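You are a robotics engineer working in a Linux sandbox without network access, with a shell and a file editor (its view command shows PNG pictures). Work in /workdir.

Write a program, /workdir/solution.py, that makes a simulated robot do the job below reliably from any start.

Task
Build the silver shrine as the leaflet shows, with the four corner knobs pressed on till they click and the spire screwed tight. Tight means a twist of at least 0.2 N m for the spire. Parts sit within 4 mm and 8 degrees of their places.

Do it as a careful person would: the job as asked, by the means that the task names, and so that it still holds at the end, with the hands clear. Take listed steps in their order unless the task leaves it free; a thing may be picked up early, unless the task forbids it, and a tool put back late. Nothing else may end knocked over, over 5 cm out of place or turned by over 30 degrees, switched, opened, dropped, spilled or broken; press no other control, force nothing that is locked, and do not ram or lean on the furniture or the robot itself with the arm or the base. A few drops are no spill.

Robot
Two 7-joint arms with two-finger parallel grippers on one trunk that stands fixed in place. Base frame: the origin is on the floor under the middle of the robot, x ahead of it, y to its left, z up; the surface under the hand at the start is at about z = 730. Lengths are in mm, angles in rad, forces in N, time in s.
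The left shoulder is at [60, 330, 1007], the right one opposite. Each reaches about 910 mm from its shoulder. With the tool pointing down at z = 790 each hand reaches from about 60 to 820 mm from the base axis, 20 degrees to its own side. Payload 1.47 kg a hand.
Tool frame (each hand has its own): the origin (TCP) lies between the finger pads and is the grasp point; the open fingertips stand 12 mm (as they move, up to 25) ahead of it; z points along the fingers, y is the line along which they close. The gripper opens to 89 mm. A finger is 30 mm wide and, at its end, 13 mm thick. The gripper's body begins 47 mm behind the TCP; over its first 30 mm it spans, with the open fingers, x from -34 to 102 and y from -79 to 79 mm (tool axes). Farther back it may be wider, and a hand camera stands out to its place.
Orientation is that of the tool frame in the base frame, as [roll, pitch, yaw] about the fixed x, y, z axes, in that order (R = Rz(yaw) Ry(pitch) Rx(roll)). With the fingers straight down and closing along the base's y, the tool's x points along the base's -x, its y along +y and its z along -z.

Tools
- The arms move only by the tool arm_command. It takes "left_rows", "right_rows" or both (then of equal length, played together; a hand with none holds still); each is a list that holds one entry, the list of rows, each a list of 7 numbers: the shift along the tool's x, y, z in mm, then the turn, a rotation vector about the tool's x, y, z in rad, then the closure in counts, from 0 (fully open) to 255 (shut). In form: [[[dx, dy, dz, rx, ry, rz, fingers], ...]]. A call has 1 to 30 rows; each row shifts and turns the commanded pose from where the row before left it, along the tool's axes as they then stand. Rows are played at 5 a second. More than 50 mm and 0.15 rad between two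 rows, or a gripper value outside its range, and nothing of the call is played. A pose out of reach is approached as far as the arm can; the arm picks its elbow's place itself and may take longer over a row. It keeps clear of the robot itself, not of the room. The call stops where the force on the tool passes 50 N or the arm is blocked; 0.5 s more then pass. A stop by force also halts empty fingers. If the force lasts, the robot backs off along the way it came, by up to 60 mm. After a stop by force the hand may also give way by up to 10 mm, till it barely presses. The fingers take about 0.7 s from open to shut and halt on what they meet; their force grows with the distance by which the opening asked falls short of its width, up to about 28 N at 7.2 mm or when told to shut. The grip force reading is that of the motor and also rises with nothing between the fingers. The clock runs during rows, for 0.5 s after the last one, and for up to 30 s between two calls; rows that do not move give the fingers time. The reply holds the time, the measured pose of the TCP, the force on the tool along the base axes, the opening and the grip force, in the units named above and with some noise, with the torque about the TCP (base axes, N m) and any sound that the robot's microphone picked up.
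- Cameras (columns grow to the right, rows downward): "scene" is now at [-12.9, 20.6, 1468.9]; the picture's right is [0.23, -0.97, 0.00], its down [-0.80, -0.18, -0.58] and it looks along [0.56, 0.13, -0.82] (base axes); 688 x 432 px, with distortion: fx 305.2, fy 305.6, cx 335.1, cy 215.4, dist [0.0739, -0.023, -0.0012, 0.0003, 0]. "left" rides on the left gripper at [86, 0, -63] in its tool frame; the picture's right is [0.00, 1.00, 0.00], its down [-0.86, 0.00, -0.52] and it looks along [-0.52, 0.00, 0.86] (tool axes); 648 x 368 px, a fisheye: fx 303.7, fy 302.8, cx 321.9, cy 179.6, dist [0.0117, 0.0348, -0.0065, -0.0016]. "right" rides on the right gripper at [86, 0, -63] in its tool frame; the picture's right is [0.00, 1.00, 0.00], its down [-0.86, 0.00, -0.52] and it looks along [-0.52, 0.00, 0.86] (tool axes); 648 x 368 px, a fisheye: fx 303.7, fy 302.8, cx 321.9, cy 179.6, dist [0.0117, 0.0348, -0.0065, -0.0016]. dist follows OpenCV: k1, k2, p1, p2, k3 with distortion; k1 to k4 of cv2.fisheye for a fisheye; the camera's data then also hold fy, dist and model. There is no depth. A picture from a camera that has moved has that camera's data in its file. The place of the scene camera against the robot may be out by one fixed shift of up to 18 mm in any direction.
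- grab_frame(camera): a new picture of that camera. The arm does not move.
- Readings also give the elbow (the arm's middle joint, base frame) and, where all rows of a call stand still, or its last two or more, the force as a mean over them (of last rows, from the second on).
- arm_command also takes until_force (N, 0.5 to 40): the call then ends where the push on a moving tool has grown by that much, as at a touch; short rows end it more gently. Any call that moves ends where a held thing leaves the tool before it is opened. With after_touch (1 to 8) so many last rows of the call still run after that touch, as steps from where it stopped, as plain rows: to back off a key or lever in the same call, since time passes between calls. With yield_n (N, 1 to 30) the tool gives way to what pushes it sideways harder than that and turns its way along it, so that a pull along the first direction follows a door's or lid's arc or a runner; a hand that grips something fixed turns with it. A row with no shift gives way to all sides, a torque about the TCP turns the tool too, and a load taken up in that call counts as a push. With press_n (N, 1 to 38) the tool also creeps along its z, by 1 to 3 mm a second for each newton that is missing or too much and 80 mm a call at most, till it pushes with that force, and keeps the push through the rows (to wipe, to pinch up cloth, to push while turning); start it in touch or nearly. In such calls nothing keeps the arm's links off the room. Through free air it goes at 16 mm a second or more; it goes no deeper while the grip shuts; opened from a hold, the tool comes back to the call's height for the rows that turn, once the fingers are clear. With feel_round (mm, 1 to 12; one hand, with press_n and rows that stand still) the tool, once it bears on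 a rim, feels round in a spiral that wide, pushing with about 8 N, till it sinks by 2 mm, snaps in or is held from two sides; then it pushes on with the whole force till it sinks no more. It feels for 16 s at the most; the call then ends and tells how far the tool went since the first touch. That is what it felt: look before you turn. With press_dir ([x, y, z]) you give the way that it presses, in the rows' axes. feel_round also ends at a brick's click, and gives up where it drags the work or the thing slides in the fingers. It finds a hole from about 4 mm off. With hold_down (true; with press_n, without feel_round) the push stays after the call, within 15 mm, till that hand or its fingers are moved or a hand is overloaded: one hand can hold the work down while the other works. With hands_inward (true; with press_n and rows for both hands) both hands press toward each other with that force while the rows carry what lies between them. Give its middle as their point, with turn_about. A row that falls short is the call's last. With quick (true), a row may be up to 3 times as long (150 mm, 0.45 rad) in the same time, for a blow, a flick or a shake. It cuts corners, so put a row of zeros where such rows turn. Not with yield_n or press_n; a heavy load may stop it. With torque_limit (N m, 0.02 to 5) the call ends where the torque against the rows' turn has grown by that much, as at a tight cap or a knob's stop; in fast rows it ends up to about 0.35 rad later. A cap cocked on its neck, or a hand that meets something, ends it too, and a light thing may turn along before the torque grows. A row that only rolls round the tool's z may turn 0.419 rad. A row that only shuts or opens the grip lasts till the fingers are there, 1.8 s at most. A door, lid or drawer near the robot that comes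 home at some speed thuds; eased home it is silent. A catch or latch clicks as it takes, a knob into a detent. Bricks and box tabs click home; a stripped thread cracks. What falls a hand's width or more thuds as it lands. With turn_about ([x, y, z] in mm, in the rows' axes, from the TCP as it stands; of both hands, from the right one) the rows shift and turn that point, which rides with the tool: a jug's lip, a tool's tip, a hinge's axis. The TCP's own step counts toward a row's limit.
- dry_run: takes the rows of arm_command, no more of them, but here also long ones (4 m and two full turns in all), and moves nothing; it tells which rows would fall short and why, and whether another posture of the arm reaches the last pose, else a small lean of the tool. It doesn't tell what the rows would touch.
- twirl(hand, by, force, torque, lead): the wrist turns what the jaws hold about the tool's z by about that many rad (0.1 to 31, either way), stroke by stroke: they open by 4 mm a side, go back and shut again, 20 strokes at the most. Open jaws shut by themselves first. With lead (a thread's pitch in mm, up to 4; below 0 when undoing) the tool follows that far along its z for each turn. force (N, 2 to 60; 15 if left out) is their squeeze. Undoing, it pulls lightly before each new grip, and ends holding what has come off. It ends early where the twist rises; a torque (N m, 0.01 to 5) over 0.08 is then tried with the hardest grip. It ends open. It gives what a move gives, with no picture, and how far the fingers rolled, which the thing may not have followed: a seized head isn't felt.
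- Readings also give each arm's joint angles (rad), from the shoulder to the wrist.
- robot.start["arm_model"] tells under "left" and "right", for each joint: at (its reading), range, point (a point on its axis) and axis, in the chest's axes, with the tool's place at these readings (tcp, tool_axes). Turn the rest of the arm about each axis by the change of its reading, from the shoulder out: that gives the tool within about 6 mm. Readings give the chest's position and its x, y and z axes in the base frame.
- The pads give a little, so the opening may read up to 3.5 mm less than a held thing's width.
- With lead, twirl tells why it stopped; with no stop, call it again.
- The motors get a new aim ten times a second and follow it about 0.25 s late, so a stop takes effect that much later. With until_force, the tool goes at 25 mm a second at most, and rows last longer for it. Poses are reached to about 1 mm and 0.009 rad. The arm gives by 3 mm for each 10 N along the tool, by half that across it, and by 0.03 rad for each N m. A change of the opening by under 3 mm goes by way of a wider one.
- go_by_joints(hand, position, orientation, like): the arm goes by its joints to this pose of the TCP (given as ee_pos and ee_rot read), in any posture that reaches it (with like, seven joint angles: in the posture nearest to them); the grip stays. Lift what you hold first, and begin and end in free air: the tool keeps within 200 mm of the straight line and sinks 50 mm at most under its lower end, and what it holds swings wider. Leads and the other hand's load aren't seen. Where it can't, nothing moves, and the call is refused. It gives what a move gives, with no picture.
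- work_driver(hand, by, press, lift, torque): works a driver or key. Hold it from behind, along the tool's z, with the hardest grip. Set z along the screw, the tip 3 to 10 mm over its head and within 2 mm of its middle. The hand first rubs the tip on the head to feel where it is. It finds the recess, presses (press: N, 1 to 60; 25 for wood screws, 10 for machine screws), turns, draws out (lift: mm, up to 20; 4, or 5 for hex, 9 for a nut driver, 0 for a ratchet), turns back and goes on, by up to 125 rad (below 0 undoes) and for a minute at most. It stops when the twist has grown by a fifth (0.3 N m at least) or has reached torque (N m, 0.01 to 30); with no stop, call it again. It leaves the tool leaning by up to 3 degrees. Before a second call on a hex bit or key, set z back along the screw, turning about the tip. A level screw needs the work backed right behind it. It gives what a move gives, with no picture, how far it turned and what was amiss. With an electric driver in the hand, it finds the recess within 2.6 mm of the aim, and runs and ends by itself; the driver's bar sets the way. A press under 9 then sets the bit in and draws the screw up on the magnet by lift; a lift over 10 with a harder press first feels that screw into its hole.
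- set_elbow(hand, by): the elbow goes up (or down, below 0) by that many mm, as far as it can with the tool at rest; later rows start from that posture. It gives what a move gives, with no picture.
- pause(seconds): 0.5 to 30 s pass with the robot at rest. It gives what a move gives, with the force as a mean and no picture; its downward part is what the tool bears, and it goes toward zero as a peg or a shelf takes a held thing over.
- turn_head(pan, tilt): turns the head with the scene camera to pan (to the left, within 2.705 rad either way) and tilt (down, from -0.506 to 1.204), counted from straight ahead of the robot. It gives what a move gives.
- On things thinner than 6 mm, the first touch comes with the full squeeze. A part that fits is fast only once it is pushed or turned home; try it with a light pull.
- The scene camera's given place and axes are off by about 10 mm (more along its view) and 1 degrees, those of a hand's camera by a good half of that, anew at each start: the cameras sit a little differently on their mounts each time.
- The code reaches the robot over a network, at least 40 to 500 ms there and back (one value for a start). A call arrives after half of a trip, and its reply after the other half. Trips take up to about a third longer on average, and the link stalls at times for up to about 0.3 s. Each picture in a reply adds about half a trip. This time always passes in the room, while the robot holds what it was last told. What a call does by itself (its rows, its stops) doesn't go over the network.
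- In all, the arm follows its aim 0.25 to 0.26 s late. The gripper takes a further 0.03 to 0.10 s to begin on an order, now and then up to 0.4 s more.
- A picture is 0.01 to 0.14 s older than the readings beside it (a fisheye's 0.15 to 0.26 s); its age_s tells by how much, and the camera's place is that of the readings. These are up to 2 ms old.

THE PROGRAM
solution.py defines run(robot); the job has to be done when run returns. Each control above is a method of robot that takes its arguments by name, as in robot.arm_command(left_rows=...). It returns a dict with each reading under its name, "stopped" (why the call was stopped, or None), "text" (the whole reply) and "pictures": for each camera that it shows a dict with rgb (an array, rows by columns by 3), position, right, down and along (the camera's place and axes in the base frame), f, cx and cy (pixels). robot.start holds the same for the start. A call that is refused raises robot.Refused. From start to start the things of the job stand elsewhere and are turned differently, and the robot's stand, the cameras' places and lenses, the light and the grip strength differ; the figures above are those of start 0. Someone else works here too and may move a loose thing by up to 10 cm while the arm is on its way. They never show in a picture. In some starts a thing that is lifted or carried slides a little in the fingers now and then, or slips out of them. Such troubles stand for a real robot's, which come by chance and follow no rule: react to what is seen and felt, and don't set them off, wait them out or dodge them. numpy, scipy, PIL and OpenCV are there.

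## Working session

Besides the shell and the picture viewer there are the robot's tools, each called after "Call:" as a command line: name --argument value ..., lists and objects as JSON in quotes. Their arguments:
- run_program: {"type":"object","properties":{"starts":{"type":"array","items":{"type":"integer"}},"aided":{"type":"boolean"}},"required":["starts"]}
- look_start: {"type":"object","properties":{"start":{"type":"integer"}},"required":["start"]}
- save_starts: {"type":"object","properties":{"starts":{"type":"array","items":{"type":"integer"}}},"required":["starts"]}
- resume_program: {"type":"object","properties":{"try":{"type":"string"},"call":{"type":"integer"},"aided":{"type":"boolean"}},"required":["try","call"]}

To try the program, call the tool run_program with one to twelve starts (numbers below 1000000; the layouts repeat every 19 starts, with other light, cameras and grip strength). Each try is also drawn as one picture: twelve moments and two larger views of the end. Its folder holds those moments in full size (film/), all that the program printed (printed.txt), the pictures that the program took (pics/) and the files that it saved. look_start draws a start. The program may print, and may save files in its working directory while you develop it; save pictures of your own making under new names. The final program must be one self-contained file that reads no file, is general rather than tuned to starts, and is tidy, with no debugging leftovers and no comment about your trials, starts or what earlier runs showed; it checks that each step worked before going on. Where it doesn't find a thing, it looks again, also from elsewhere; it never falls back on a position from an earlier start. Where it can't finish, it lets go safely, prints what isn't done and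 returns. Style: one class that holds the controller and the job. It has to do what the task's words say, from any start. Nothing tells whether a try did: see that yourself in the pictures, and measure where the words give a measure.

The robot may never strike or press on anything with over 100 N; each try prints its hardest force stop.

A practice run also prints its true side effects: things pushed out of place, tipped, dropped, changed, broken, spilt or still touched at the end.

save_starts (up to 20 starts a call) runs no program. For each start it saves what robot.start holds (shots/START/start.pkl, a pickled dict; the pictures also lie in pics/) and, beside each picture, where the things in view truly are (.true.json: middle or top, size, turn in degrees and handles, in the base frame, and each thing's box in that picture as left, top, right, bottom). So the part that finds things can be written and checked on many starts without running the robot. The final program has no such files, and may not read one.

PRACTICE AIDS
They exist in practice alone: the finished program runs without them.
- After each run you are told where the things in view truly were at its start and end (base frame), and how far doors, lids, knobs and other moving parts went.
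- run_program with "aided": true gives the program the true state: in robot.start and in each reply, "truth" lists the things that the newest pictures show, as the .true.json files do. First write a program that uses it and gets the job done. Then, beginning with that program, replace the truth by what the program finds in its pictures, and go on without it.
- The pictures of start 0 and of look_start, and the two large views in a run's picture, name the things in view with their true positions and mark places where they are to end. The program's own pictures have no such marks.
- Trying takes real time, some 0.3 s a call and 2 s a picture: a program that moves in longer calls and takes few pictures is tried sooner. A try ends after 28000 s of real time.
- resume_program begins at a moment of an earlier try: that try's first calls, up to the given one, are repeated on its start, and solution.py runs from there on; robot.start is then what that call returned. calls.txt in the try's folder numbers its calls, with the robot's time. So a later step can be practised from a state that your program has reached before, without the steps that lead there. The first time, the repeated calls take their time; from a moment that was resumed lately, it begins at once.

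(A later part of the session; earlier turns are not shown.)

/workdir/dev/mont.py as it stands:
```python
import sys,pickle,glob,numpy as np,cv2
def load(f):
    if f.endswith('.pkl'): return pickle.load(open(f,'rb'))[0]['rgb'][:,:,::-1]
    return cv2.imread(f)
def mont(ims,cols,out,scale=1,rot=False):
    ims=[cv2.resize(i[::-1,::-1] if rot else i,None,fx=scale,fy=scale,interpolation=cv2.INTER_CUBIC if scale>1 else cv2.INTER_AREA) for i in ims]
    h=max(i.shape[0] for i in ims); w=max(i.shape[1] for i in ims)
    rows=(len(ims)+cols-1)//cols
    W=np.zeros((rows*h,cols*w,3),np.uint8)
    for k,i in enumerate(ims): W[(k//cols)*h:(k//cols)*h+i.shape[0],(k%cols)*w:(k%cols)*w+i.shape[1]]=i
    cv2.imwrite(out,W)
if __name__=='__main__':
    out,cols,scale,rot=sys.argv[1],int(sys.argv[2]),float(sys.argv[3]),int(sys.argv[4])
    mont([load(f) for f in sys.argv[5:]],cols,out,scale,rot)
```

Call:
run_program --starts '[0,1,2,3,4,5,6,7,8,9]' --aided true

```text
start 0: the program ran to its end; ended at 97 s after 65 calls; force stops 0; side effects: none; picture: runs/006_start0/film.png
truly, at the start (base frame, mm): shrine platform middle [427.0, 143.0, 763.0], turned 178.0 degrees; pillar middle [618.0, -9.0, 820.0], turned -89.0 degrees; pillar middle [619.0, -64.0, 820.0], turned -89.0 degrees; pillar middle [620.0, -119.0, 820.0], turned -89.0 degrees; pillar middle [620.0, -174.0, 820.0], turned -89.0 degrees; railing middle [438.0, -41.0, 772.0], turned -89.0 degrees; railing middle [440.0, -151.0, 772.0], turned -89.0 degrees; red arch middle [627.0, 101.0, 802.0], turned -89.0 degrees; lotus seat middle [573.0, 361.0, 768.0], turned -89.0 degrees; velvet cushion middle [645.0, 272.0, 754.0], turned -69.0 degrees; little vase middle [573.0, 198.0, 769.0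], turned -89.0 degrees; little vase middle [627.0, 199.0, 769.0], turned -89.0 degrees; canopy middle [414.0, 387.0, 788.0], turned 128.0 degrees; shrine dome middle [639.0, 512.0, 766.0], turned -144.0 degrees; gable middle [518.0, -40.0, 778.0], turned -89.0 degrees; gable middle [520.0, -150.0, 778.0], turned -89.0 degrees
truly, at the end (base frame, mm): shrine platform middle [427.0, 143.0, 763.0], turned 178.0 degrees; pillar middle [618.0, -9.0, 820.0], turned -89.0 degrees; pillar middle [619.0, -64.0, 820.0], turned -89.0 degrees; pillar middle [620.0, -119.0, 820.0], turned -89.0 degrees; pillar middle [620.0, -174.0, 820.0], turned -89.0 degrees; railing middle [438.0, -41.0, 772.0], turned -89.0 degrees; railing middle [440.0, -151.0, 772.0], turned -89.0 degrees; red arch middle [627.0, 101.0, 802.0], turned -89.0 degrees; lotus seat middle [573.0, 361.0, 768.0], turned -89.0 degrees; velvet cushion middle [645.0, 272.0, 754.0], turned -69.0 degrees; little vase middle [573.0, 198.0, 769.0], turned -89.0 degrees; little vase middle [627.0, 199.0, 769.0], turned -89.0 degrees; canopy middle [414.0, 387.0, 788.0], turned 128.0 degrees; shrine dome middle [639.0, 512.0, 766.0], turned -144.0 degrees; gable middle [518.0, -40.0, 778.0], turned -89.0 degrees; gable middle [520.0, -150.0, 778.0], turned -89.0 degrees

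start 1: the program ran to its end; ended at 85 s after 65 calls; force stops 0; side effects: none; picture: runs/006_start1/film.png
truly, at the start (base frame, mm): shrine platform middle [416.0, 166.0, 763.0], turned -102.0 degrees; pillar middle [623.0, -2.0, 820.0], turned -90.0 degrees; pillar middle [623.0, -57.0, 820.0], turned -90.0 degrees; pillar middle [623.0, -112.0, 820.0], turned -90.0 degrees; pillar middle [623.0, -167.0, 820.0], turned -90.0 degrees; railing middle [443.0, -32.0, 772.0], turned -90.0 degrees; railing middle [443.0, -142.0, 772.0], turned -90.0 degrees; red arch middle [633.0, 108.0, 802.0], turned -90.0 degrees; lotus seat middle [584.0, 368.0, 768.0], turned -90.0 degrees; velvet cushion middle [588.0, 278.0, 754.0], turned -90.0 degrees; little vase middle [581.0, 206.0, 769.0], turned -90.0 degrees; little vase middle [635.0, 206.0, 769.0], turned -90.0 degrees; canopy middle [418.0, 439.0, 788.0], turned -117.0 degrees; shrine dome middle [675.0, 484.0, 766.0], turned -128.0 degrees; gable middle [523.0, -32.0, 778.0], turned -90.0 degrees; gable middle [523.0, -142.0, 778.0], turned -90.0 degrees
truly, at the end (base frame, mm): shrine platform middle [416.0, 166.0, 763.0], turned -102.0 degrees; pillar middle [623.0, -2.0, 820.0], turned -90.0 degrees; pillar middle [623.0, -57.0, 820.0], turned -90.0 degrees; pillar middle [623.0, -112.0, 820.0], turned -90.0 degrees; pillar middle [623.0, -167.0, 820.0], turned -90.0 degrees; railing middle [443.0, -32.0, 772.0], turned -90.0 degrees; railing middle [443.0, -142.0, 772.0], turned -90.0 degrees; red arch middle [633.0, 108.0, 802.0], turned -90.0 degrees; lotus seat middle [584.0, 368.0, 768.0], turned -90.0 degrees; velvet cushion middle [588.0, 278.0, 754.0], turned -90.0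 degrees; little vase middle [581.0, 206.0, 769.0], turned -90.0 degrees; little vase middle [635.0, 206.0, 769.0], turned -90.0 degrees; canopy middle [418.0, 439.0, 788.0], turned -117.0 degrees; shrine dome middle [675.0, 484.0, 766.0], turned -128.0 degrees; gable middle [523.0, -32.0, 778.0], turned -90.0 degrees; gable middle [523.0, -142.0, 778.0], turned -90.0 degrees

start 2: the program ran to its end; ended at 80 s after 65 calls; force stops 0; side effects: none; picture: runs/006_start2/film.png
truly, at the start (base frame, mm): shrine platform middle [325.0, 58.0, 763.0], turned -123.0 degrees; pillar middle [522.0, -103.0, 820.0], turned -90.0 degrees; pillar middle [522.0, -158.0, 820.0], turned -90.0 degrees; pillar middle [522.0, -213.0, 820.0], turned -90.0 degrees; pillar middle [522.0, -268.0, 820.0], turned -90.0 degrees; railing middle [342.0, -133.0, 772.0], turned -90.0 degrees; railing middle [342.0, -243.0, 772.0], turned -90.0 degrees; red arch middle [532.0, 7.0, 802.0], turned -90.0 degrees; lotus seat middle [482.0, 267.0, 768.0], turned -90.0 degrees; velvet cushion middle [575.0, 380.0, 754.0], turned 45.0 degrees; little vase middle [480.0, 105.0, 769.0], turned -90.0 degrees; little vase middle [534.0, 105.0, 769.0], turned -90.0 degrees; canopy middle [323.0, 327.0, 788.0], turned 164.0 degrees; shrine dome middle [555.0, 301.0, 766.0], turned -100.0 degrees; gable middle [422.0, -133.0, 778.0], turned -90.0 degrees; gable middle [422.0, -243.0, 778.0], turned -90.0 degrees
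truly, at the end (base frame, mm): shrine platform middle [325.0, 58.0, 763.0], turned -123.0 degrees; pillar middle [522.0, -103.0, 820.0], turned -90.0 degrees; pillar middle [522.0, -158.0, 820.0], turned -90.0 degrees; pillar middle [522.0, -213.0, 820.0], turned -90.0 degrees; pillar middle [522.0, -268.0, 820.0], turned -90.0 degrees; railing middle [342.0, -133.0, 772.0], turned -90.0 degrees; railing middle [342.0, -243.0, 772.0], turned -90.0 degrees; red arch middle [532.0, 7.0, 802.0], turned -90.0 degrees; lotus seat middle [482.0, 267.0, 768.0], turned -90.0 degrees; velvet cushion middle [575.0, 380.0, 754.0], turned 45.0 degrees; little vase middle [480.0, 105.0, 769.0], turned -90.0 degrees; little vase middle [534.0, 105.0, 769.0], turned -90.0 degrees; canopy middle [323.0, 327.0, 788.0], turned 164.0 degrees; shrine dome middle [555.0, 301.0, 766.0], turned -100.0 degrees; gable middle [422.0, -133.0, 778.0], turned -90.0 degrees; gable middle [422.0, -243.0, 778.0], turned -90.0 degrees

start 3: the program ran to its end; ended at 95 s after 65 calls; force stops 0; side effects: none; picture: runs/006_start3/film.png
truly, at the start (base frame, mm): shrine platform middle [350.0, 11.0, 763.0], turned -88.0 degrees; pillar middle [525.0, -139.0, 820.0], turned -88.0 degrees; pillar middle [527.0, -194.0, 820.0], turned -88.0 degrees; pillar middle [528.0, -249.0, 820.0], turned -88.0 degrees; pillar middle [530.0, -304.0, 820.0], turned -88.0 degrees; railing middle [346.0, -174.0, 772.0], turned -88.0 degrees; railing middle [349.0, -284.0, 772.0], turned -88.0 degrees; red arch middle [532.0, -29.0, 802.0], turned -88.0 degrees; lotus seat middle [475.0, 230.0, 768.0], turned -88.0 degrees; velvet cushion middle [589.0, 271.0, 749.0], turned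 -117.0 degrees; little vase middle [478.0, 67.0, 769.0], turned -88.0 degrees; little vase middle [532.0, 69.0, 769.0], turned -88.0 degrees; canopy middle [310.0, 283.0, 788.0], turned -53.0 degrees; shrine dome middle [463.0, 324.0, 766.0], turned -88.0 degrees; gable middle [426.0, -172.0, 778.0], turned -88.0 degrees; gable middle [429.0, -282.0, 778.0], turned -88.0 degrees
truly, at the end (base frame, mm): shrine platform middle [350.0, 11.0, 763.0], turned -88.0 degrees; pillar middle [525.0, -139.0, 820.0], turned -88.0 degrees; pillar middle [527.0, -194.0, 820.0], turned -88.0 degrees; pillar middle [528.0, -249.0, 820.0], turned -88.0 degrees; pillar middle [530.0, -304.0, 820.0], turned -88.0 degrees; railing middle [346.0, -174.0, 772.0], turned -88.0 degrees; railing middle [349.0, -284.0, 772.0], turned -88.0 degrees; red arch middle [532.0, -29.0, 802.0], turned -88.0 degrees; lotus seat middle [475.0, 230.0, 768.0], turned -88.0 degrees; velvet cushion middle [589.0, 271.0, 749.0], turned -117.0 degrees; little vase middle [478.0, 67.0, 769.0], turned -88.0 degrees; little vase middle [532.0, 69.0, 769.0], turned -88.0 degrees; canopy middle [310.0, 283.0, 788.0], turned -53.0 degrees; shrine dome middle [463.0, 324.0, 766.0], turned -88.0 degrees; gable middle [426.0, -172.0, 778.0], turned -88.0 degrees; gable middle [429.0, -282.0, 778.0], turned -88.0 degrees

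start 4: the program ran to its end; ended at 77 s after 65 calls; force stops 0; side effects: none; picture: runs/006_start4/film.png
truly, at the start (base frame, mm): shrine platform middle [356.0, 74.0, 763.0], turned 84.0 degrees; pillar middle [561.0, -99.0, 820.0], turned -90.0 degrees; pillar middle [561.0, -154.0, 820.0], turned -90.0 degrees; pillar middle [560.0, -209.0, 820.0], turned -90.0 degrees; pillar middle [560.0, -264.0, 820.0], turned -90.0 degrees; railing middle [381.0, -129.0, 772.0], turned -90.0 degrees; railing middle [380.0, -239.0, 772.0], turned -90.0 degrees; red arch middle [571.0, 10.0, 802.0], turned -90.0 degrees; lotus seat middle [522.0, 271.0, 768.0], turned -90.0 degrees; velvet cushion middle [589.0, 370.0, 754.0], turned -137.0 degrees; little vase middle [520.0, 108.0, 769.0], turned -90.0 degrees; little vase middle [574.0, 108.0, 769.0], turned -90.0 degrees; canopy middle [349.0, 348.0, 788.0], turned -171.0 degrees; shrine dome middle [513.0, 366.0, 766.0], turned -90.0 degrees; gable middle [461.0, -129.0, 778.0], turned -90.0 degrees; gable middle [460.0, -239.0, 778.0], turned -90.0 degrees
truly, at the end (base frame, mm): shrine platform middle [356.0, 74.0, 763.0], turned 84.0 degrees; pillar middle [561.0, -99.0, 820.0], turned -90.0 degrees; pillar middle [561.0, -154.0, 820.0], turned -90.0 degrees; pillar middle [560.0, -209.0, 820.0], turned -90.0 degrees; pillar middle [560.0, -264.0, 820.0], turned -90.0 degrees; railing middle [381.0, -129.0, 772.0], turned -90.0 degrees; railing middle [380.0, -239.0, 772.0], turned -90.0 degrees; red arch middle [571.0, 10.0, 802.0], turned -90.0 degrees; lotus seat middle [522.0, 271.0, 768.0], turned -90.0 degrees; velvet cushion middle [589.0, 370.0, 754.0], turned -137.0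 degrees; little vase middle [520.0, 108.0, 769.0], turned -90.0 degrees; little vase middle [574.0, 108.0, 769.0], turned -90.0 degrees; canopy middle [349.0, 348.0, 788.0], turned -171.0 degrees; shrine dome middle [513.0, 366.0, 766.0], turned -90.0 degrees; gable middle [461.0, -129.0, 778.0], turned -90.0 degrees; gable middle [460.0, -239.0, 778.0], turned -90.0 degrees

start 5: the program ran to its end; ended at 92 s after 65 calls; force stops 0; side effects: none; picture: runs/006_start5/film.png
truly, at the start (base frame, mm): shrine platform middle [452.0, -59.0, 763.0], turned -91.0 degrees; pillar middle [621.0, -215.0, 820.0], turned -91.0 degrees; pillar middle [621.0, -270.0, 820.0], turned -91.0 degrees; pillar middle [620.0, -325.0, 820.0], turned -91.0 degrees; pillar middle [620.0, -380.0, 820.0], turned -91.0 degrees; railing middle [441.0, -244.0, 772.0], turned -91.0 degrees; railing middle [440.0, -354.0, 772.0], turned -91.0 degrees; red arch middle [633.0, -105.0, 802.0], turned -91.0 degrees; lotus seat middle [585.0, 155.0, 768.0], turned -91.0 degrees; velvet cushion middle [589.0, 65.0, 754.0], turned -91.0 degrees; little vase middle [581.0, -7.0, 769.0], turned -91.0 degrees; little vase middle [635.0, -8.0, 769.0], turned -91.0 degrees; canopy middle [431.0, 218.0, 788.0], turned 45.0 degrees; shrine dome middle [640.0, 271.0, 766.0], turned 160.0 degrees; gable middle [521.0, -244.0, 778.0], turned -91.0 degrees; gable middle [520.0, -354.0, 778.0], turned -91.0 degrees
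truly, at the end (base frame, mm): shrine platform middle [452.0, -59.0, 763.0], turned -91.0 degrees; pillar middle [621.0, -215.0, 820.0], turned -91.0 degrees; pillar middle [621.0, -270.0, 820.0], turned -91.0 degrees; pillar middle [620.0, -325.0, 820.0], turned -91.0 degrees; pillar middle [620.0, -380.0, 820.0], turned -91.0 degrees; railing middle [441.0, -244.0, 772.0], turned -91.0 degrees; railing middle [440.0, -354.0, 772.0], turned -91.0 degrees; red arch middle [633.0, -105.0, 802.0], turned -91.0 degrees; lotus seat middle [585.0, 155.0, 768.0], turned -91.0 degrees; velvet cushion middle [589.0, 65.0, 754.0], turned -91.0 degrees; little vase middle [581.0, -7.0, 769.0], turned -91.0 degrees; little vase middle [635.0, -8.0, 769.0], turned -91.0 degrees; canopy middle [431.0, 218.0, 788.0], turned 45.0 degrees; shrine dome middle [640.0, 271.0, 766.0], turned 160.0 degrees; gable middle [521.0, -244.0, 778.0], turned -91.0 degrees; gable middle [520.0, -354.0, 778.0], turned -91.0 degrees

start 6: the program ran to its end; ended at 94 s after 65 calls; force stops 0; side effects: none; picture: runs/006_start6/film.png
truly, at the start (base frame, mm): shrine platform middle [345.0, 122.0, 763.0], turned -91.0 degrees; pillar middle [514.0, -35.0, 820.0], turned -91.0 degrees; pillar middle [513.0, -90.0, 820.0], turned -91.0 degrees; pillar middle [513.0, -145.0, 820.0], turned -91.0 degrees; pillar middle [512.0, -200.0, 820.0], turned -91.0 degrees; railing middle [334.0, -63.0, 772.0], turned -91.0 degrees; railing middle [332.0, -173.0, 772.0], turned -91.0 degrees; red arch middle [525.0, 74.0, 802.0], turned -91.0 degrees; lotus seat middle [478.0, 335.0, 768.0], turned -91.0 degrees; velvet cushion middle [470.0, 76.0, 754.0], turned 180.0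 degrees; little vase middle [474.0, 173.0, 769.0], turned -91.0 degrees; little vase middle [528.0, 172.0, 769.0], turned -91.0 degrees; canopy middle [303.0, 360.0, 788.0], turned -79.0 degrees; shrine dome middle [550.0, 413.0, 766.0], turned 79.0 degrees; gable middle [414.0, -64.0, 778.0], turned -91.0 degrees; gable middle [412.0, -174.0, 778.0], turned -91.0 degrees
truly, at the end (base frame, mm): shrine platform middle [345.0, 122.0, 763.0], turned -91.0 degrees; pillar middle [514.0, -35.0, 820.0], turned -91.0 degrees; pillar middle [513.0, -90.0, 820.0], turned -91.0 degrees; pillar middle [513.0, -145.0, 820.0], turned -91.0 degrees; pillar middle [512.0, -200.0, 820.0], turned -91.0 degrees; railing middle [334.0, -63.0, 772.0], turned -91.0 degrees; railing middle [332.0, -173.0, 772.0], turned -91.0 degrees; red arch middle [525.0, 74.0, 802.0], turned -91.0 degrees; lotus seat middle [478.0, 335.0, 768.0], turned -91.0 degrees; velvet cushion middle [470.0, 76.0, 754.0], turned 180.0 degrees; little vase middle [474.0, 173.0, 769.0], turned -91.0 degrees; little vase middle [528.0, 172.0, 769.0], turned -91.0 degrees; canopy middle [303.0, 360.0, 788.0], turned -79.0 degrees; shrine dome middle [550.0, 413.0, 766.0], turned 79.0 degrees; gable middle [414.0, -64.0, 778.0], turned -91.0 degrees; gable middle [412.0, -174.0, 778.0], turned -91.0 degrees

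start 7: the program ran to its end; ended at 78 s after 65 calls; force stops 0; side effects: none; picture: runs/006_start7/film.png
truly, at the start (base frame, mm): shrine platform middle [501.0, -48.0, 763.0], turned -90.0 degrees; pillar middle [672.0, -203.0, 820.0], turned -90.0 degrees; pillar middle [672.0, -258.0, 820.0], turned -90.0 degrees; pillar middle [672.0, -313.0, 820.0], turned -90.0 degrees; pillar middle [672.0, -368.0, 820.0], turned -90.0 degrees; railing middle [492.0, -233.0, 772.0], turned -90.0 degrees; railing middle [492.0, -343.0, 772.0], turned -90.0 degrees; red arch middle [682.0, -93.0, 802.0], turned -90.0 degrees; lotus seat middle [632.0, 167.0, 768.0], turned -90.0 degrees; velvet cushion middle [637.0, 77.0, 754.0], turned -90.0 degrees; little vase middle [630.0, 5.0, 769.0], turned -90.0 degrees; little vase middle [684.0, 5.0, 769.0], turned -90.0 degrees; canopy middle [464.0, 221.0, 788.0], turned -124.0 degrees; shrine dome middle [619.0, 286.0, 766.0], turned 12.0 degrees; gable middle [572.0, -233.0, 778.0], turned -90.0 degrees; gable middle [572.0, -343.0, 778.0], turned -90.0 degrees
truly, at the end (base frame, mm): shrine platform middle [501.0, -48.0, 763.0], turned -90.0 degrees; pillar middle [672.0, -203.0, 820.0], turned -90.0 degrees; pillar middle [672.0, -258.0, 820.0], turned -90.0 degrees; pillar middle [672.0, -313.0, 820.0], turned -90.0 degrees; pillar middle [672.0, -368.0, 820.0], turned -90.0 degrees; railing middle [492.0, -233.0, 772.0], turned -90.0 degrees; railing middle [492.0, -343.0, 772.0], turned -90.0 degrees; red arch middle [682.0, -93.0, 802.0], turned -90.0 degrees; lotus seat middle [632.0, 167.0, 768.0], turned -90.0 degrees; velvet cushion middle [637.0, 77.0, 754.0], turned -90.0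 degrees; little vase middle [630.0, 5.0, 769.0], turned -90.0 degrees; little vase middle [684.0, 5.0, 769.0], turned -90.0 degrees; canopy middle [464.0, 221.0, 788.0], turned -124.0 degrees; shrine dome middle [619.0, 286.0, 766.0], turned 12.0 degrees; gable middle [572.0, -233.0, 778.0], turned -90.0 degrees; gable middle [572.0, -343.0, 778.0], turned -90.0 degrees

start 8: the program ran to its end; ended at 91 s after 65 calls; force stops 0; side effects: none; picture: runs/006_start8/film.png
truly, at the start (base frame, mm): shrine platform middle [501.0, 52.0, 763.0], turned -90.0 degrees; pillar middle [672.0, -103.0, 820.0], turned -90.0 degrees; pillar middle [672.0, -158.0, 820.0], turned -90.0 degrees; pillar middle [672.0, -213.0, 820.0], turned -90.0 degrees; pillar middle [672.0, -268.0, 820.0], turned -90.0 degrees; railing middle [492.0, -133.0, 772.0], turned -90.0 degrees; railing middle [492.0, -243.0, 772.0], turned -90.0 degrees; red arch middle [682.0, 7.0, 802.0], turned -90.0 degrees; lotus seat middle [632.0, 267.0, 768.0], turned -90.0 degrees; velvet cushion middle [711.0, 289.0, 754.0], turned 150.0 degrees; little vase middle [630.0, 105.0, 769.0], turned -90.0 degrees; little vase middle [684.0, 105.0, 769.0], turned -90.0 degrees; canopy middle [484.0, 278.0, 788.0], turned -176.0 degrees; shrine dome middle [579.0, 418.0, 766.0], turned 113.0 degrees; gable middle [572.0, -133.0, 778.0], turned -90.0 degrees; gable middle [572.0, -243.0, 778.0], turned -90.0 degrees
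truly, at the end (base frame, mm): shrine platform middle [501.0, 52.0, 763.0], turned -90.0 degrees; pillar middle [672.0, -103.0, 820.0], turned -90.0 degrees; pillar middle [672.0, -158.0, 820.0], turned -90.0 degrees; pillar middle [672.0, -213.0, 820.0], turned -90.0 degrees; pillar middle [672.0, -268.0, 820.0], turned -90.0 degrees; railing middle [492.0, -133.0, 772.0], turned -90.0 degrees; railing middle [492.0, -243.0, 772.0], turned -90.0 degrees; red arch middle [682.0, 7.0, 802.0], turned -90.0 degrees; lotus seat middle [632.0, 267.0, 768.0], turned -90.0 degrees; velvet cushion middle [711.0, 289.0, 754.0], turned 150.0 degrees; little vase middle [630.0, 105.0, 769.0], turned -90.0 degrees; little vase middle [684.0, 105.0, 769.0], turned -90.0 degrees; canopy middle [484.0, 278.0, 788.0], turned -176.0 degrees; shrine dome middle [579.0, 418.0, 766.0], turned 113.0 degrees; gable middle [572.0, -133.0, 778.0], turned -90.0 degrees; gable middle [572.0, -243.0, 778.0], turned -90.0 degrees

start 9: the program ran to its end; ended at 79 s after 65 calls; force stops 0; side effects: none; picture: runs/006_start9/film.png
truly, at the start (base frame, mm): shrine platform middle [401.0, 92.0, 763.0], turned -90.0 degrees; pillar middle [573.0, -62.0, 820.0], turned -90.0 degrees; pillar middle [573.0, -117.0, 820.0], turned -90.0 degrees; pillar middle [573.0, -172.0, 820.0], turned -90.0 degrees; pillar middle [574.0, -227.0, 820.0], turned -90.0 degrees; railing middle [393.0, -93.0, 772.0], turned -90.0 degrees; railing middle [394.0, -203.0, 772.0], turned -90.0 degrees; red arch middle [582.0, 48.0, 802.0], turned -90.0 degrees; lotus seat middle [530.0, 308.0, 768.0], turned -90.0 degrees; velvet cushion middle [536.0, 37.0, 754.0], turned 138.0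 degrees; little vase middle [529.0, 145.0, 769.0], turned -90.0 degrees; little vase middle [583.0, 146.0, 769.0], turned -90.0 degrees; canopy middle [390.0, 332.0, 788.0], turned -90.0 degrees; shrine dome middle [585.0, 478.0, 760.0], turned -32.0 degrees; gable middle [473.0, -92.0, 778.0], turned -90.0 degrees; gable middle [474.0, -202.0, 778.0], turned -90.0 degrees
truly, at the end (base frame, mm): shrine platform middle [401.0, 92.0, 763.0], turned -90.0 degrees; pillar middle [573.0, -62.0, 820.0], turned -90.0 degrees; pillar middle [573.0, -117.0, 820.0], turned -90.0 degrees; pillar middle [573.0, -172.0, 820.0], turned -90.0 degrees; pillar middle [574.0, -227.0, 820.0], turned -90.0 degrees; railing middle [393.0, -93.0, 772.0], turned -90.0 degrees; railing middle [394.0, -203.0, 772.0], turned -90.0 degrees; red arch middle [582.0, 48.0, 802.0], turned -90.0 degrees; lotus seat middle [530.0, 308.0, 768.0], turned -90.0 degrees; velvet cushion middle [536.0, 37.0, 754.0], turned 138.0 degrees; little vase middle [529.0, 145.0, 769.0], turned -90.0 degrees; little vase middle [583.0, 146.0, 769.0], turned -90.0 degrees; canopy middle [390.0, 332.0, 788.0], turned -90.0 degrees; shrine dome middle [585.0, 478.0, 760.0], turned -32.0 degrees; gable middle [473.0, -92.0, 778.0], turned -90.0 degrees; gable middle [474.0, -202.0, 778.0], turned -90.0 degrees
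```

Call:
run_program --starts '[10,11,12,13,14,15,16,17,18]' --aided true

```text
start 10: the program ran to its end; ended at 74 s after 65 calls; force stops 0; side effects: none; picture: runs/007_start10/film.png
truly, at the start (base frame, mm): shrine platform middle [377.0, 91.0, 763.0], turned 174.0 degrees; pillar middle [572.0, -53.0, 820.0], turned -90.0 degrees; pillar middle [572.0, -108.0, 820.0], turned -90.0 degrees; pillar middle [572.0, -163.0, 820.0], turned -90.0 degrees; pillar middle [572.0, -218.0, 820.0], turned -90.0 degrees; railing middle [392.0, -83.0, 772.0], turned -90.0 degrees; railing middle [392.0, -193.0, 772.0], turned -90.0 degrees; red arch middle [582.0, 57.0, 802.0], turned -90.0 degrees; lotus seat middle [532.0, 317.0, 768.0], turned -90.0 degrees; velvet cushion middle [655.0, 368.0, 747.0], turned 70.0 degrees; little vase middle [530.0, 155.0, 769.0], turned -90.0 degrees; little vase middle [584.0, 155.0, 769.0], turned -90.0 degrees; canopy middle [392.0, 342.0, 788.0], turned -90.0 degrees; shrine dome middle [525.0, 242.0, 766.0], turned -97.0 degrees; gable middle [472.0, -83.0, 778.0], turned -90.0 degrees; gable middle [472.0, -193.0, 778.0], turned -90.0 degrees
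truly, at the end (base frame, mm): shrine platform middle [377.0, 91.0, 763.0], turned 174.0 degrees; pillar middle [572.0, -53.0, 820.0], turned -90.0 degrees; pillar middle [572.0, -108.0, 820.0], turned -90.0 degrees; pillar middle [572.0, -163.0, 820.0], turned -90.0 degrees; pillar middle [572.0, -218.0, 820.0], turned -90.0 degrees; railing middle [392.0, -83.0, 772.0], turned -90.0 degrees; railing middle [392.0, -193.0, 772.0], turned -90.0 degrees; red arch middle [582.0, 57.0, 802.0], turned -90.0 degrees; lotus seat middle [532.0, 317.0, 768.0], turned -90.0 degrees; velvet cushion middle [655.0, 368.0, 747.0], turned 70.0 degrees; little vase middle [530.0, 155.0, 769.0], turned -90.0 degrees; little vase middle [584.0, 155.0, 769.0], turned -90.0 degrees; canopy middle [392.0, 342.0, 788.0], turned -90.0 degrees; shrine dome middle [525.0, 242.0, 766.0], turned -97.0 degrees; gable middle [472.0, -83.0, 778.0], turned -90.0 degrees; gable middle [472.0, -193.0, 778.0], turned -90.0 degrees

start 11: the program ran to its end; ended at 85 s after 65 calls; force stops 0; side effects: none; picture: runs/007_start11/film.png
truly, at the start (base frame, mm): shrine platform middle [419.0, 7.0, 763.0], turned -114.0 degrees; pillar middle [617.0, -150.0, 820.0], turned -90.0 degrees; pillar middle [617.0, -205.0, 820.0], turned -90.0 degrees; pillar middle [617.0, -260.0, 820.0], turned -90.0 degrees; pillar middle [617.0, -315.0, 820.0], turned -90.0 degrees; railing middle [437.0, -179.0, 772.0], turned -90.0 degrees; railing middle [437.0, -289.0, 772.0], turned -90.0 degrees; red arch middle [628.0, -40.0, 802.0], turned -90.0 degrees; lotus seat middle [579.0, 220.0, 768.0], turned -90.0 degrees; velvet cushion middle [678.0, 261.0, 754.0], turned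 166.0 degrees; little vase middle [576.0, 58.0, 769.0], turned -90.0 degrees; little vase middle [630.0, 57.0, 769.0], turned -90.0 degrees; canopy middle [439.0, 246.0, 788.0], turned -90.0 degrees; shrine dome middle [612.0, 369.0, 766.0], turned -15.0 degrees; gable middle [517.0, -180.0, 778.0], turned -90.0 degrees; gable middle [517.0, -290.0, 778.0], turned -90.0 degrees
truly, at the end (base frame, mm): shrine platform middle [419.0, 7.0, 763.0], turned -114.0 degrees; pillar middle [617.0, -150.0, 820.0], turned -90.0 degrees; pillar middle [617.0, -205.0, 820.0], turned -90.0 degrees; pillar middle [617.0, -260.0, 820.0], turned -90.0 degrees; pillar middle [617.0, -315.0, 820.0], turned -90.0 degrees; railing middle [437.0, -179.0, 772.0], turned -90.0 degrees; railing middle [437.0, -289.0, 772.0], turned -90.0 degrees; red arch middle [628.0, -40.0, 802.0], turned -90.0 degrees; lotus seat middle [579.0, 220.0, 768.0], turned -90.0 degrees; velvet cushion middle [678.0, 261.0, 754.0], turned 166.0 degrees; little vase middle [576.0, 58.0, 769.0], turned -90.0 degrees; little vase middle [630.0, 57.0, 769.0], turned -90.0 degrees; canopy middle [439.0, 246.0, 788.0], turned -90.0 degrees; shrine dome middle [612.0, 369.0, 766.0], turned -15.0 degrees; gable middle [517.0, -180.0, 778.0], turned -90.0 degrees; gable middle [517.0, -290.0, 778.0], turned -90.0 degrees

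start 12: the program ran to its end; ended at 78 s after 65 calls; force stops 0; side effects: none; picture: runs/007_start12/film.png
truly, at the start (base frame, mm): shrine platform middle [448.0, -13.0, 763.0], turned -91.0 degrees; pillar middle [616.0, -171.0, 820.0], turned -91.0 degrees; pillar middle [615.0, -226.0, 820.0], turned -91.0 degrees; pillar middle [615.0, -281.0, 820.0], turned -91.0 degrees; pillar middle [614.0, -336.0, 820.0], turned -91.0 degrees; railing middle [436.0, -198.0, 772.0], turned -91.0 degrees; railing middle [434.0, -308.0, 772.0], turned -91.0 degrees; red arch middle [628.0, -61.0, 802.0], turned -91.0 degrees; lotus seat middle [582.0, 200.0, 768.0], turned -91.0 degrees; velvet cushion middle [586.0, 110.0, 754.0], turned -91.0 degrees; little vase middle [577.0, 37.0, 769.0], turned -91.0 degrees; little vase middle [631.0, 36.0, 769.0], turned -91.0 degrees; canopy middle [399.0, 226.0, 788.0], turned -89.0 degrees; shrine dome middle [606.0, 321.0, 766.0], turned -15.0 degrees; gable middle [516.0, -199.0, 778.0], turned -91.0 degrees; gable middle [514.0, -309.0, 778.0], turned -91.0 degrees
truly, at the end (base frame, mm): shrine platform middle [448.0, -13.0, 763.0], turned -91.0 degrees; pillar middle [616.0, -171.0, 820.0], turned -91.0 degrees; pillar middle [615.0, -226.0, 820.0], turned -91.0 degrees; pillar middle [615.0, -281.0, 820.0], turned -91.0 degrees; pillar middle [614.0, -336.0, 820.0], turned -91.0 degrees; railing middle [436.0, -198.0, 772.0], turned -91.0 degrees; railing middle [434.0, -308.0, 772.0], turned -91.0 degrees; red arch middle [628.0, -61.0, 802.0], turned -91.0 degrees; lotus seat middle [582.0, 200.0, 768.0], turned -91.0 degrees; velvet cushion middle [586.0, 110.0, 754.0], turned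 -91.0 degrees; little vase middle [577.0, 37.0, 769.0], turned -91.0 degrees; little vase middle [631.0, 36.0, 769.0], turned -91.0 degrees; canopy middle [399.0, 226.0, 788.0], turned -89.0 degrees; shrine dome middle [606.0, 321.0, 766.0], turned -15.0 degrees; gable middle [516.0, -199.0, 778.0], turned -91.0 degrees; gable middle [514.0, -309.0, 778.0], turned -91.0 degrees

start 13: the program ran to its end; ended at 89 s after 65 calls; force stops 0; side effects: none; picture: runs/007_start13/film.png
truly, at the start (base frame, mm): shrine platform middle [351.0, 52.0, 763.0], turned -90.0 degrees; pillar middle [522.0, -103.0, 820.0], turned -90.0 degrees; pillar middle [522.0, -158.0, 820.0], turned -90.0 degrees; pillar middle [522.0, -213.0, 820.0], turned -90.0 degrees; pillar middle [522.0, -268.0, 820.0], turned -90.0 degrees; railing middle [342.0, -133.0, 772.0], turned -90.0 degrees; railing middle [342.0, -243.0, 772.0], turned -90.0 degrees; red arch middle [532.0, 7.0, 802.0], turned -90.0 degrees; lotus seat middle [482.0, 267.0, 768.0], turned -90.0 degrees; velvet cushion middle [533.0, 399.0, 754.0], turned 106.0 degrees; little vase middle [480.0, 105.0, 769.0], turned -90.0 degrees; little vase middle [534.0, 105.0, 769.0], turned -90.0 degrees; canopy middle [322.0, 319.0, 788.0], turned -84.0 degrees; shrine dome middle [602.0, 312.0, 760.0], turned 9.0 degrees; gable middle [422.0, -133.0, 778.0], turned -90.0 degrees; gable middle [422.0, -243.0, 778.0], turned -90.0 degrees
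truly, at the end (base frame, mm): shrine platform middle [351.0, 52.0, 763.0], turned -90.0 degrees; pillar middle [522.0, -103.0, 820.0], turned -90.0 degrees; pillar middle [522.0, -158.0, 820.0], turned -90.0 degrees; pillar middle [522.0, -213.0, 820.0], turned -90.0 degrees; pillar middle [522.0, -268.0, 820.0], turned -90.0 degrees; railing middle [342.0, -133.0, 772.0], turned -90.0 degrees; railing middle [342.0, -243.0, 772.0], turned -90.0 degrees; red arch middle [532.0, 7.0, 802.0], turned -90.0 degrees; lotus seat middle [482.0, 267.0, 768.0], turned -90.0 degrees; velvet cushion middle [533.0, 399.0, 754.0], turned 106.0 degrees; little vase middle [480.0, 105.0, 769.0], turned -90.0 degrees; little vase middle [534.0, 105.0, 769.0], turned -90.0 degrees; canopy middle [322.0, 319.0, 788.0], turned -84.0 degrees; shrine dome middle [602.0, 312.0, 760.0], turned 9.0 degrees; gable middle [422.0, -133.0, 778.0], turned -90.0 degrees; gable middle [422.0, -243.0, 778.0], turned -90.0 degrees

start 14: the program ran to its end; ended at 77 s after 65 calls; force stops 0; side effects: none; picture: runs/007_start14/film.png
truly, at the start (base frame, mm): shrine platform middle [451.0, 102.0, 763.0], turned -90.0 degrees; pillar middle [622.0, -53.0, 820.0], turned -90.0 degrees; pillar middle [622.0, -108.0, 820.0], turned -90.0 degrees; pillar middle [622.0, -163.0, 820.0], turned -90.0 degrees; pillar middle [622.0, -218.0, 820.0], turned -90.0 degrees; railing middle [442.0, -83.0, 772.0], turned -90.0 degrees; railing middle [442.0, -193.0, 772.0], turned -90.0 degrees; red arch middle [632.0, 57.0, 802.0], turned -90.0 degrees; lotus seat middle [582.0, 317.0, 768.0], turned -90.0 degrees; velvet cushion middle [664.0, 337.0, 754.0], turned -122.0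 degrees; little vase middle [580.0, 155.0, 769.0], turned -90.0 degrees; little vase middle [634.0, 155.0, 769.0], turned -90.0 degrees; canopy middle [412.0, 315.0, 788.0], turned -161.0 degrees; shrine dome middle [535.0, 490.0, 759.0], turned -149.0 degrees; gable middle [522.0, -83.0, 778.0], turned -90.0 degrees; gable middle [522.0, -193.0, 778.0], turned -90.0 degrees
truly, at the end (base frame, mm): shrine platform middle [451.0, 102.0, 763.0], turned -90.0 degrees; pillar middle [622.0, -53.0, 820.0], turned -90.0 degrees; pillar middle [622.0, -108.0, 820.0], turned -90.0 degrees; pillar middle [622.0, -163.0, 820.0], turned -90.0 degrees; pillar middle [622.0, -218.0, 820.0], turned -90.0 degrees; railing middle [442.0, -83.0, 772.0], turned -90.0 degrees; railing middle [442.0, -193.0, 772.0], turned -90.0 degrees; red arch middle [632.0, 57.0, 802.0], turned -90.0 degrees; lotus seat middle [582.0, 317.0, 768.0], turned -90.0 degrees; velvet cushion middle [664.0, 337.0, 754.0], turned -122.0 degrees; little vase middle [580.0, 155.0, 769.0], turned -90.0 degrees; little vase middle [634.0, 155.0, 769.0], turned -90.0 degrees; canopy middle [412.0, 315.0, 788.0], turned -161.0 degrees; shrine dome middle [535.0, 490.0, 759.0], turned -149.0 degrees; gable middle [522.0, -83.0, 778.0], turned -90.0 degrees; gable middle [522.0, -193.0, 778.0], turned -90.0 degrees

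start 15: the program ran to its end; ended at 82 s after 65 calls; force stops 0; side effects: none; picture: runs/007_start15/film.png
truly, at the start (base frame, mm): shrine platform middle [342.0, 111.0, 763.0], turned -90.0 degrees; pillar middle [514.0, -43.0, 820.0], turned -90.0 degrees; pillar middle [515.0, -98.0, 820.0], turned -90.0 degrees; pillar middle [515.0, -153.0, 820.0], turned -90.0 degrees; pillar middle [515.0, -208.0, 820.0], turned -90.0 degrees; railing middle [334.0, -74.0, 772.0], turned -90.0 degrees; railing middle [335.0, -184.0, 772.0], turned -90.0 degrees; red arch middle [524.0, 67.0, 802.0], turned -90.0 degrees; lotus seat middle [472.0, 327.0, 768.0], turned -90.0 degrees; velvet cushion middle [538.0, 230.0, 754.0], turned 63.0 degrees; little vase middle [471.0, 165.0, 769.0], turned -90.0 degrees; little vase middle [525.0, 165.0, 769.0], turned -90.0 degrees; canopy middle [304.0, 311.0, 788.0], turned -173.0 degrees; shrine dome middle [462.0, 422.0, 766.0], turned -90.0 degrees; gable middle [414.0, -73.0, 778.0], turned -90.0 degrees; gable middle [415.0, -183.0, 778.0], turned -90.0 degrees
truly, at the end (base frame, mm): shrine platform middle [342.0, 111.0, 763.0], turned -90.0 degrees; pillar middle [514.0, -43.0, 820.0], turned -90.0 degrees; pillar middle [515.0, -98.0, 820.0], turned -90.0 degrees; pillar middle [515.0, -153.0, 820.0], turned -90.0 degrees; pillar middle [515.0, -208.0, 820.0], turned -90.0 degrees; railing middle [334.0, -74.0, 772.0], turned -90.0 degrees; railing middle [335.0, -184.0, 772.0], turned -90.0 degrees; red arch middle [524.0, 67.0, 802.0], turned -90.0 degrees; lotus seat middle [472.0, 327.0, 768.0], turned -90.0 degrees; velvet cushion middle [538.0, 230.0, 754.0], turned 63.0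 degrees; little vase middle [471.0, 165.0, 769.0], turned -90.0 degrees; little vase middle [525.0, 165.0, 769.0], turned -90.0 degrees; canopy middle [304.0, 311.0, 788.0], turned -173.0 degrees; shrine dome middle [462.0, 422.0, 766.0], turned -90.0 degrees; gable middle [414.0, -73.0, 778.0], turned -90.0 degrees; gable middle [415.0, -183.0, 778.0], turned -90.0 degrees

start 16: the program ran to its end; ended at 101 s after 65 calls; force stops 0; side effects: none; picture: runs/007_start16/film.png
truly, at the start (base frame, mm): shrine platform middle [444.0, -14.0, 763.0], turned -89.0 degrees; pillar middle [667.0, -181.0, 820.0], turned -90.0 degrees; pillar middle [668.0, -236.0, 820.0], turned -90.0 degrees; pillar middle [668.0, -291.0, 820.0], turned -90.0 degrees; pillar middle [668.0, -346.0, 820.0], turned -90.0 degrees; railing middle [487.0, -212.0, 772.0], turned -90.0 degrees; railing middle [488.0, -322.0, 772.0], turned -90.0 degrees; red arch middle [677.0, -71.0, 802.0], turned -90.0 degrees; lotus seat middle [625.0, 189.0, 768.0], turned -90.0 degrees; velvet cushion middle [596.0, -66.0, 754.0], turned -16.0 degrees; little vase middle [624.0, 26.0, 769.0], turned -90.0 degrees; little vase middle [678.0, 26.0, 769.0], turned -90.0 degrees; canopy middle [466.0, 248.0, 788.0], turned 2.0 degrees; shrine dome middle [673.0, 285.0, 766.0], turned 177.0 degrees; gable middle [567.0, -212.0, 778.0], turned -90.0 degrees; gable middle [568.0, -322.0, 778.0], turned -90.0 degrees
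truly, at the end (base frame, mm): shrine platform middle [444.0, -14.0, 763.0], turned -89.0 degrees; pillar middle [667.0, -181.0, 820.0], turned -90.0 degrees; pillar middle [668.0, -236.0, 820.0], turned -90.0 degrees; pillar middle [668.0, -291.0, 820.0], turned -90.0 degrees; pillar middle [668.0, -346.0, 820.0], turned -90.0 degrees; railing middle [487.0, -212.0, 772.0], turned -90.0 degrees; railing middle [488.0, -322.0, 772.0], turned -90.0 degrees; red arch middle [677.0, -71.0, 802.0], turned -90.0 degrees; lotus seat middle [625.0, 189.0, 768.0], turned -90.0 degrees; velvet cushion middle [596.0, -66.0, 754.0], turned -16.0 degrees; little vase middle [624.0, 26.0, 769.0], turned -90.0 degrees; little vase middle [678.0, 26.0, 769.0], turned -90.0 degrees; canopy middle [466.0, 248.0, 788.0], turned 2.0 degrees; shrine dome middle [673.0, 285.0, 766.0], turned 177.0 degrees; gable middle [567.0, -212.0, 778.0], turned -90.0 degrees; gable middle [568.0, -322.0, 778.0], turned -90.0 degrees

start 17: the program ran to its end; ended at 97 s after 65 calls; force stops 0; side effects: none; picture: runs/007_start17/film.png
truly, at the start (base frame, mm): shrine platform middle [464.0, 121.0, 763.0], turned -92.0 degrees; pillar middle [672.0, -87.0, 820.0], turned -89.0 degrees; pillar middle [673.0, -142.0, 820.0], turned -89.0 degrees; pillar middle [674.0, -197.0, 820.0], turned -89.0 degrees; pillar middle [676.0, -252.0, 820.0], turned -89.0 degrees; railing middle [492.0, -121.0, 772.0], turned -89.0 degrees; railing middle [495.0, -231.0, 772.0], turned -89.0 degrees; red arch middle [679.0, 24.0, 802.0], turned -89.0 degrees; lotus seat middle [622.0, 282.0, 768.0], turned -89.0 degrees; velvet cushion middle [724.0, 386.0, 754.0], turned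 57.0 degrees; little vase middle [624.0, 120.0, 769.0], turned -89.0 degrees; little vase middle [678.0, 121.0, 769.0], turned -89.0 degrees; canopy middle [448.0, 323.0, 788.0], turned -11.0 degrees; shrine dome middle [643.0, 367.0, 766.0], turned 117.0 degrees; gable middle [572.0, -119.0, 778.0], turned -89.0 degrees; gable middle [575.0, -229.0, 778.0], turned -89.0 degrees
truly, at the end (base frame, mm): shrine platform middle [464.0, 121.0, 763.0], turned -92.0 degrees; pillar middle [672.0, -87.0, 820.0], turned -89.0 degrees; pillar middle [673.0, -142.0, 820.0], turned -89.0 degrees; pillar middle [674.0, -197.0, 820.0], turned -89.0 degrees; pillar middle [676.0, -252.0, 820.0], turned -89.0 degrees; railing middle [492.0, -121.0, 772.0], turned -89.0 degrees; railing middle [495.0, -231.0, 772.0], turned -89.0 degrees; red arch middle [679.0, 24.0, 802.0], turned -89.0 degrees; lotus seat middle [622.0, 282.0, 768.0], turned -89.0 degrees; velvet cushion middle [724.0, 386.0, 754.0], turned 57.0 degrees; little vase middle [624.0, 120.0, 769.0], turned -89.0 degrees; little vase middle [678.0, 121.0, 769.0], turned -89.0 degrees; canopy middle [448.0, 323.0, 788.0], turned -11.0 degrees; shrine dome middle [643.0, 367.0, 766.0], turned 117.0 degrees; gable middle [572.0, -119.0, 778.0], turned -89.0 degrees; gable middle [575.0, -229.0, 778.0], turned -89.0 degrees

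start 18: the program ran to its end; ended at 93 s after 65 calls; force stops 0; side effects: none; picture: runs/007_start18/film.png
truly, at the start (base frame, mm): shrine platform middle [473.0, 23.0, 763.0], turned -164.0 degrees; pillar middle [672.0, -153.0, 820.0], turned -90.0 degrees; pillar middle [672.0, -208.0, 820.0], turned -90.0 degrees; pillar middle [672.0, -263.0, 820.0], turned -90.0 degrees; pillar middle [672.0, -318.0, 820.0], turned -90.0 degrees; railing middle [492.0, -183.0, 772.0], turned -90.0 degrees; railing middle [492.0, -293.0, 772.0], turned -90.0 degrees; red arch middle [682.0, -43.0, 802.0], turned -90.0 degrees; lotus seat middle [632.0, 217.0, 768.0], turned -90.0 degrees; velvet cushion middle [706.0, 112.0, 754.0], turned 153.0 degrees; little vase middle [630.0, 55.0, 769.0], turned -90.0 degrees; little vase middle [684.0, 55.0, 769.0], turned -90.0 degrees; canopy middle [452.0, 298.0, 788.0], turned 105.0 degrees; shrine dome middle [618.0, 353.0, 766.0], turned 170.0 degrees; gable middle [572.0, -183.0, 778.0], turned -90.0 degrees; gable middle [572.0, -293.0, 778.0], turned -90.0 degrees
truly, at the end (base frame, mm): shrine platform middle [473.0, 23.0, 763.0], turned -164.0 degrees; pillar middle [672.0, -153.0, 820.0], turned -90.0 degrees; pillar middle [672.0, -208.0, 820.0], turned -90.0 degrees; pillar middle [672.0, -263.0, 820.0], turned -90.0 degrees; pillar middle [672.0, -318.0, 820.0], turned -90.0 degrees; railing middle [492.0, -183.0, 772.0], turned -90.0 degrees; railing middle [492.0, -293.0, 772.0], turned -90.0 degrees; red arch middle [682.0, -43.0, 802.0], turned -90.0 degrees; lotus seat middle [632.0, 217.0, 768.0], turned -90.0 degrees; velvet cushion middle [706.0, 112.0, 754.0], turned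 153.0 degrees; little vase middle [630.0, 55.0, 769.0], turned -90.0 degrees; little vase middle [684.0, 55.0, 769.0], turned -90.0 degrees; canopy middle [452.0, 298.0, 788.0], turned 105.0 degrees; shrine dome middle [618.0, 353.0, 766.0], turned 170.0 degrees; gable middle [572.0, -183.0, 778.0], turned -90.0 degrees; gable middle [572.0, -293.0, 778.0], turned -90.0 degrees
```

```bash
cd /workdir; ls runs; du -sh runs; df -h . | tail -1
```

```text
002_start2
003_start2
004_start10
005_start1
006_start0
006_start1
006_start2
006_start3
006_start4
006_start5
006_start6
006_start7
006_start8
006_start9
007_start10
007_start11
007_start12
007_start13
007_start14
007_start15
007_start16
007_start17
007_start18
588M	runs
/dev/vda        252G  2.0G   80G   3% /
```

```bash
cd /workdir; mkdir -p data; for s in $(seq 0 18); do d=$(ls -d runs/00[67]_start$s); ln -sfn ../$d data/$s; done; ls data/0/*.pkl | wc -l; python3 dev/mont.py /tmp/a.png 3 1 0 data/3/*survey*.pkl data/9/*survey*.pkl
```

```text
21
```

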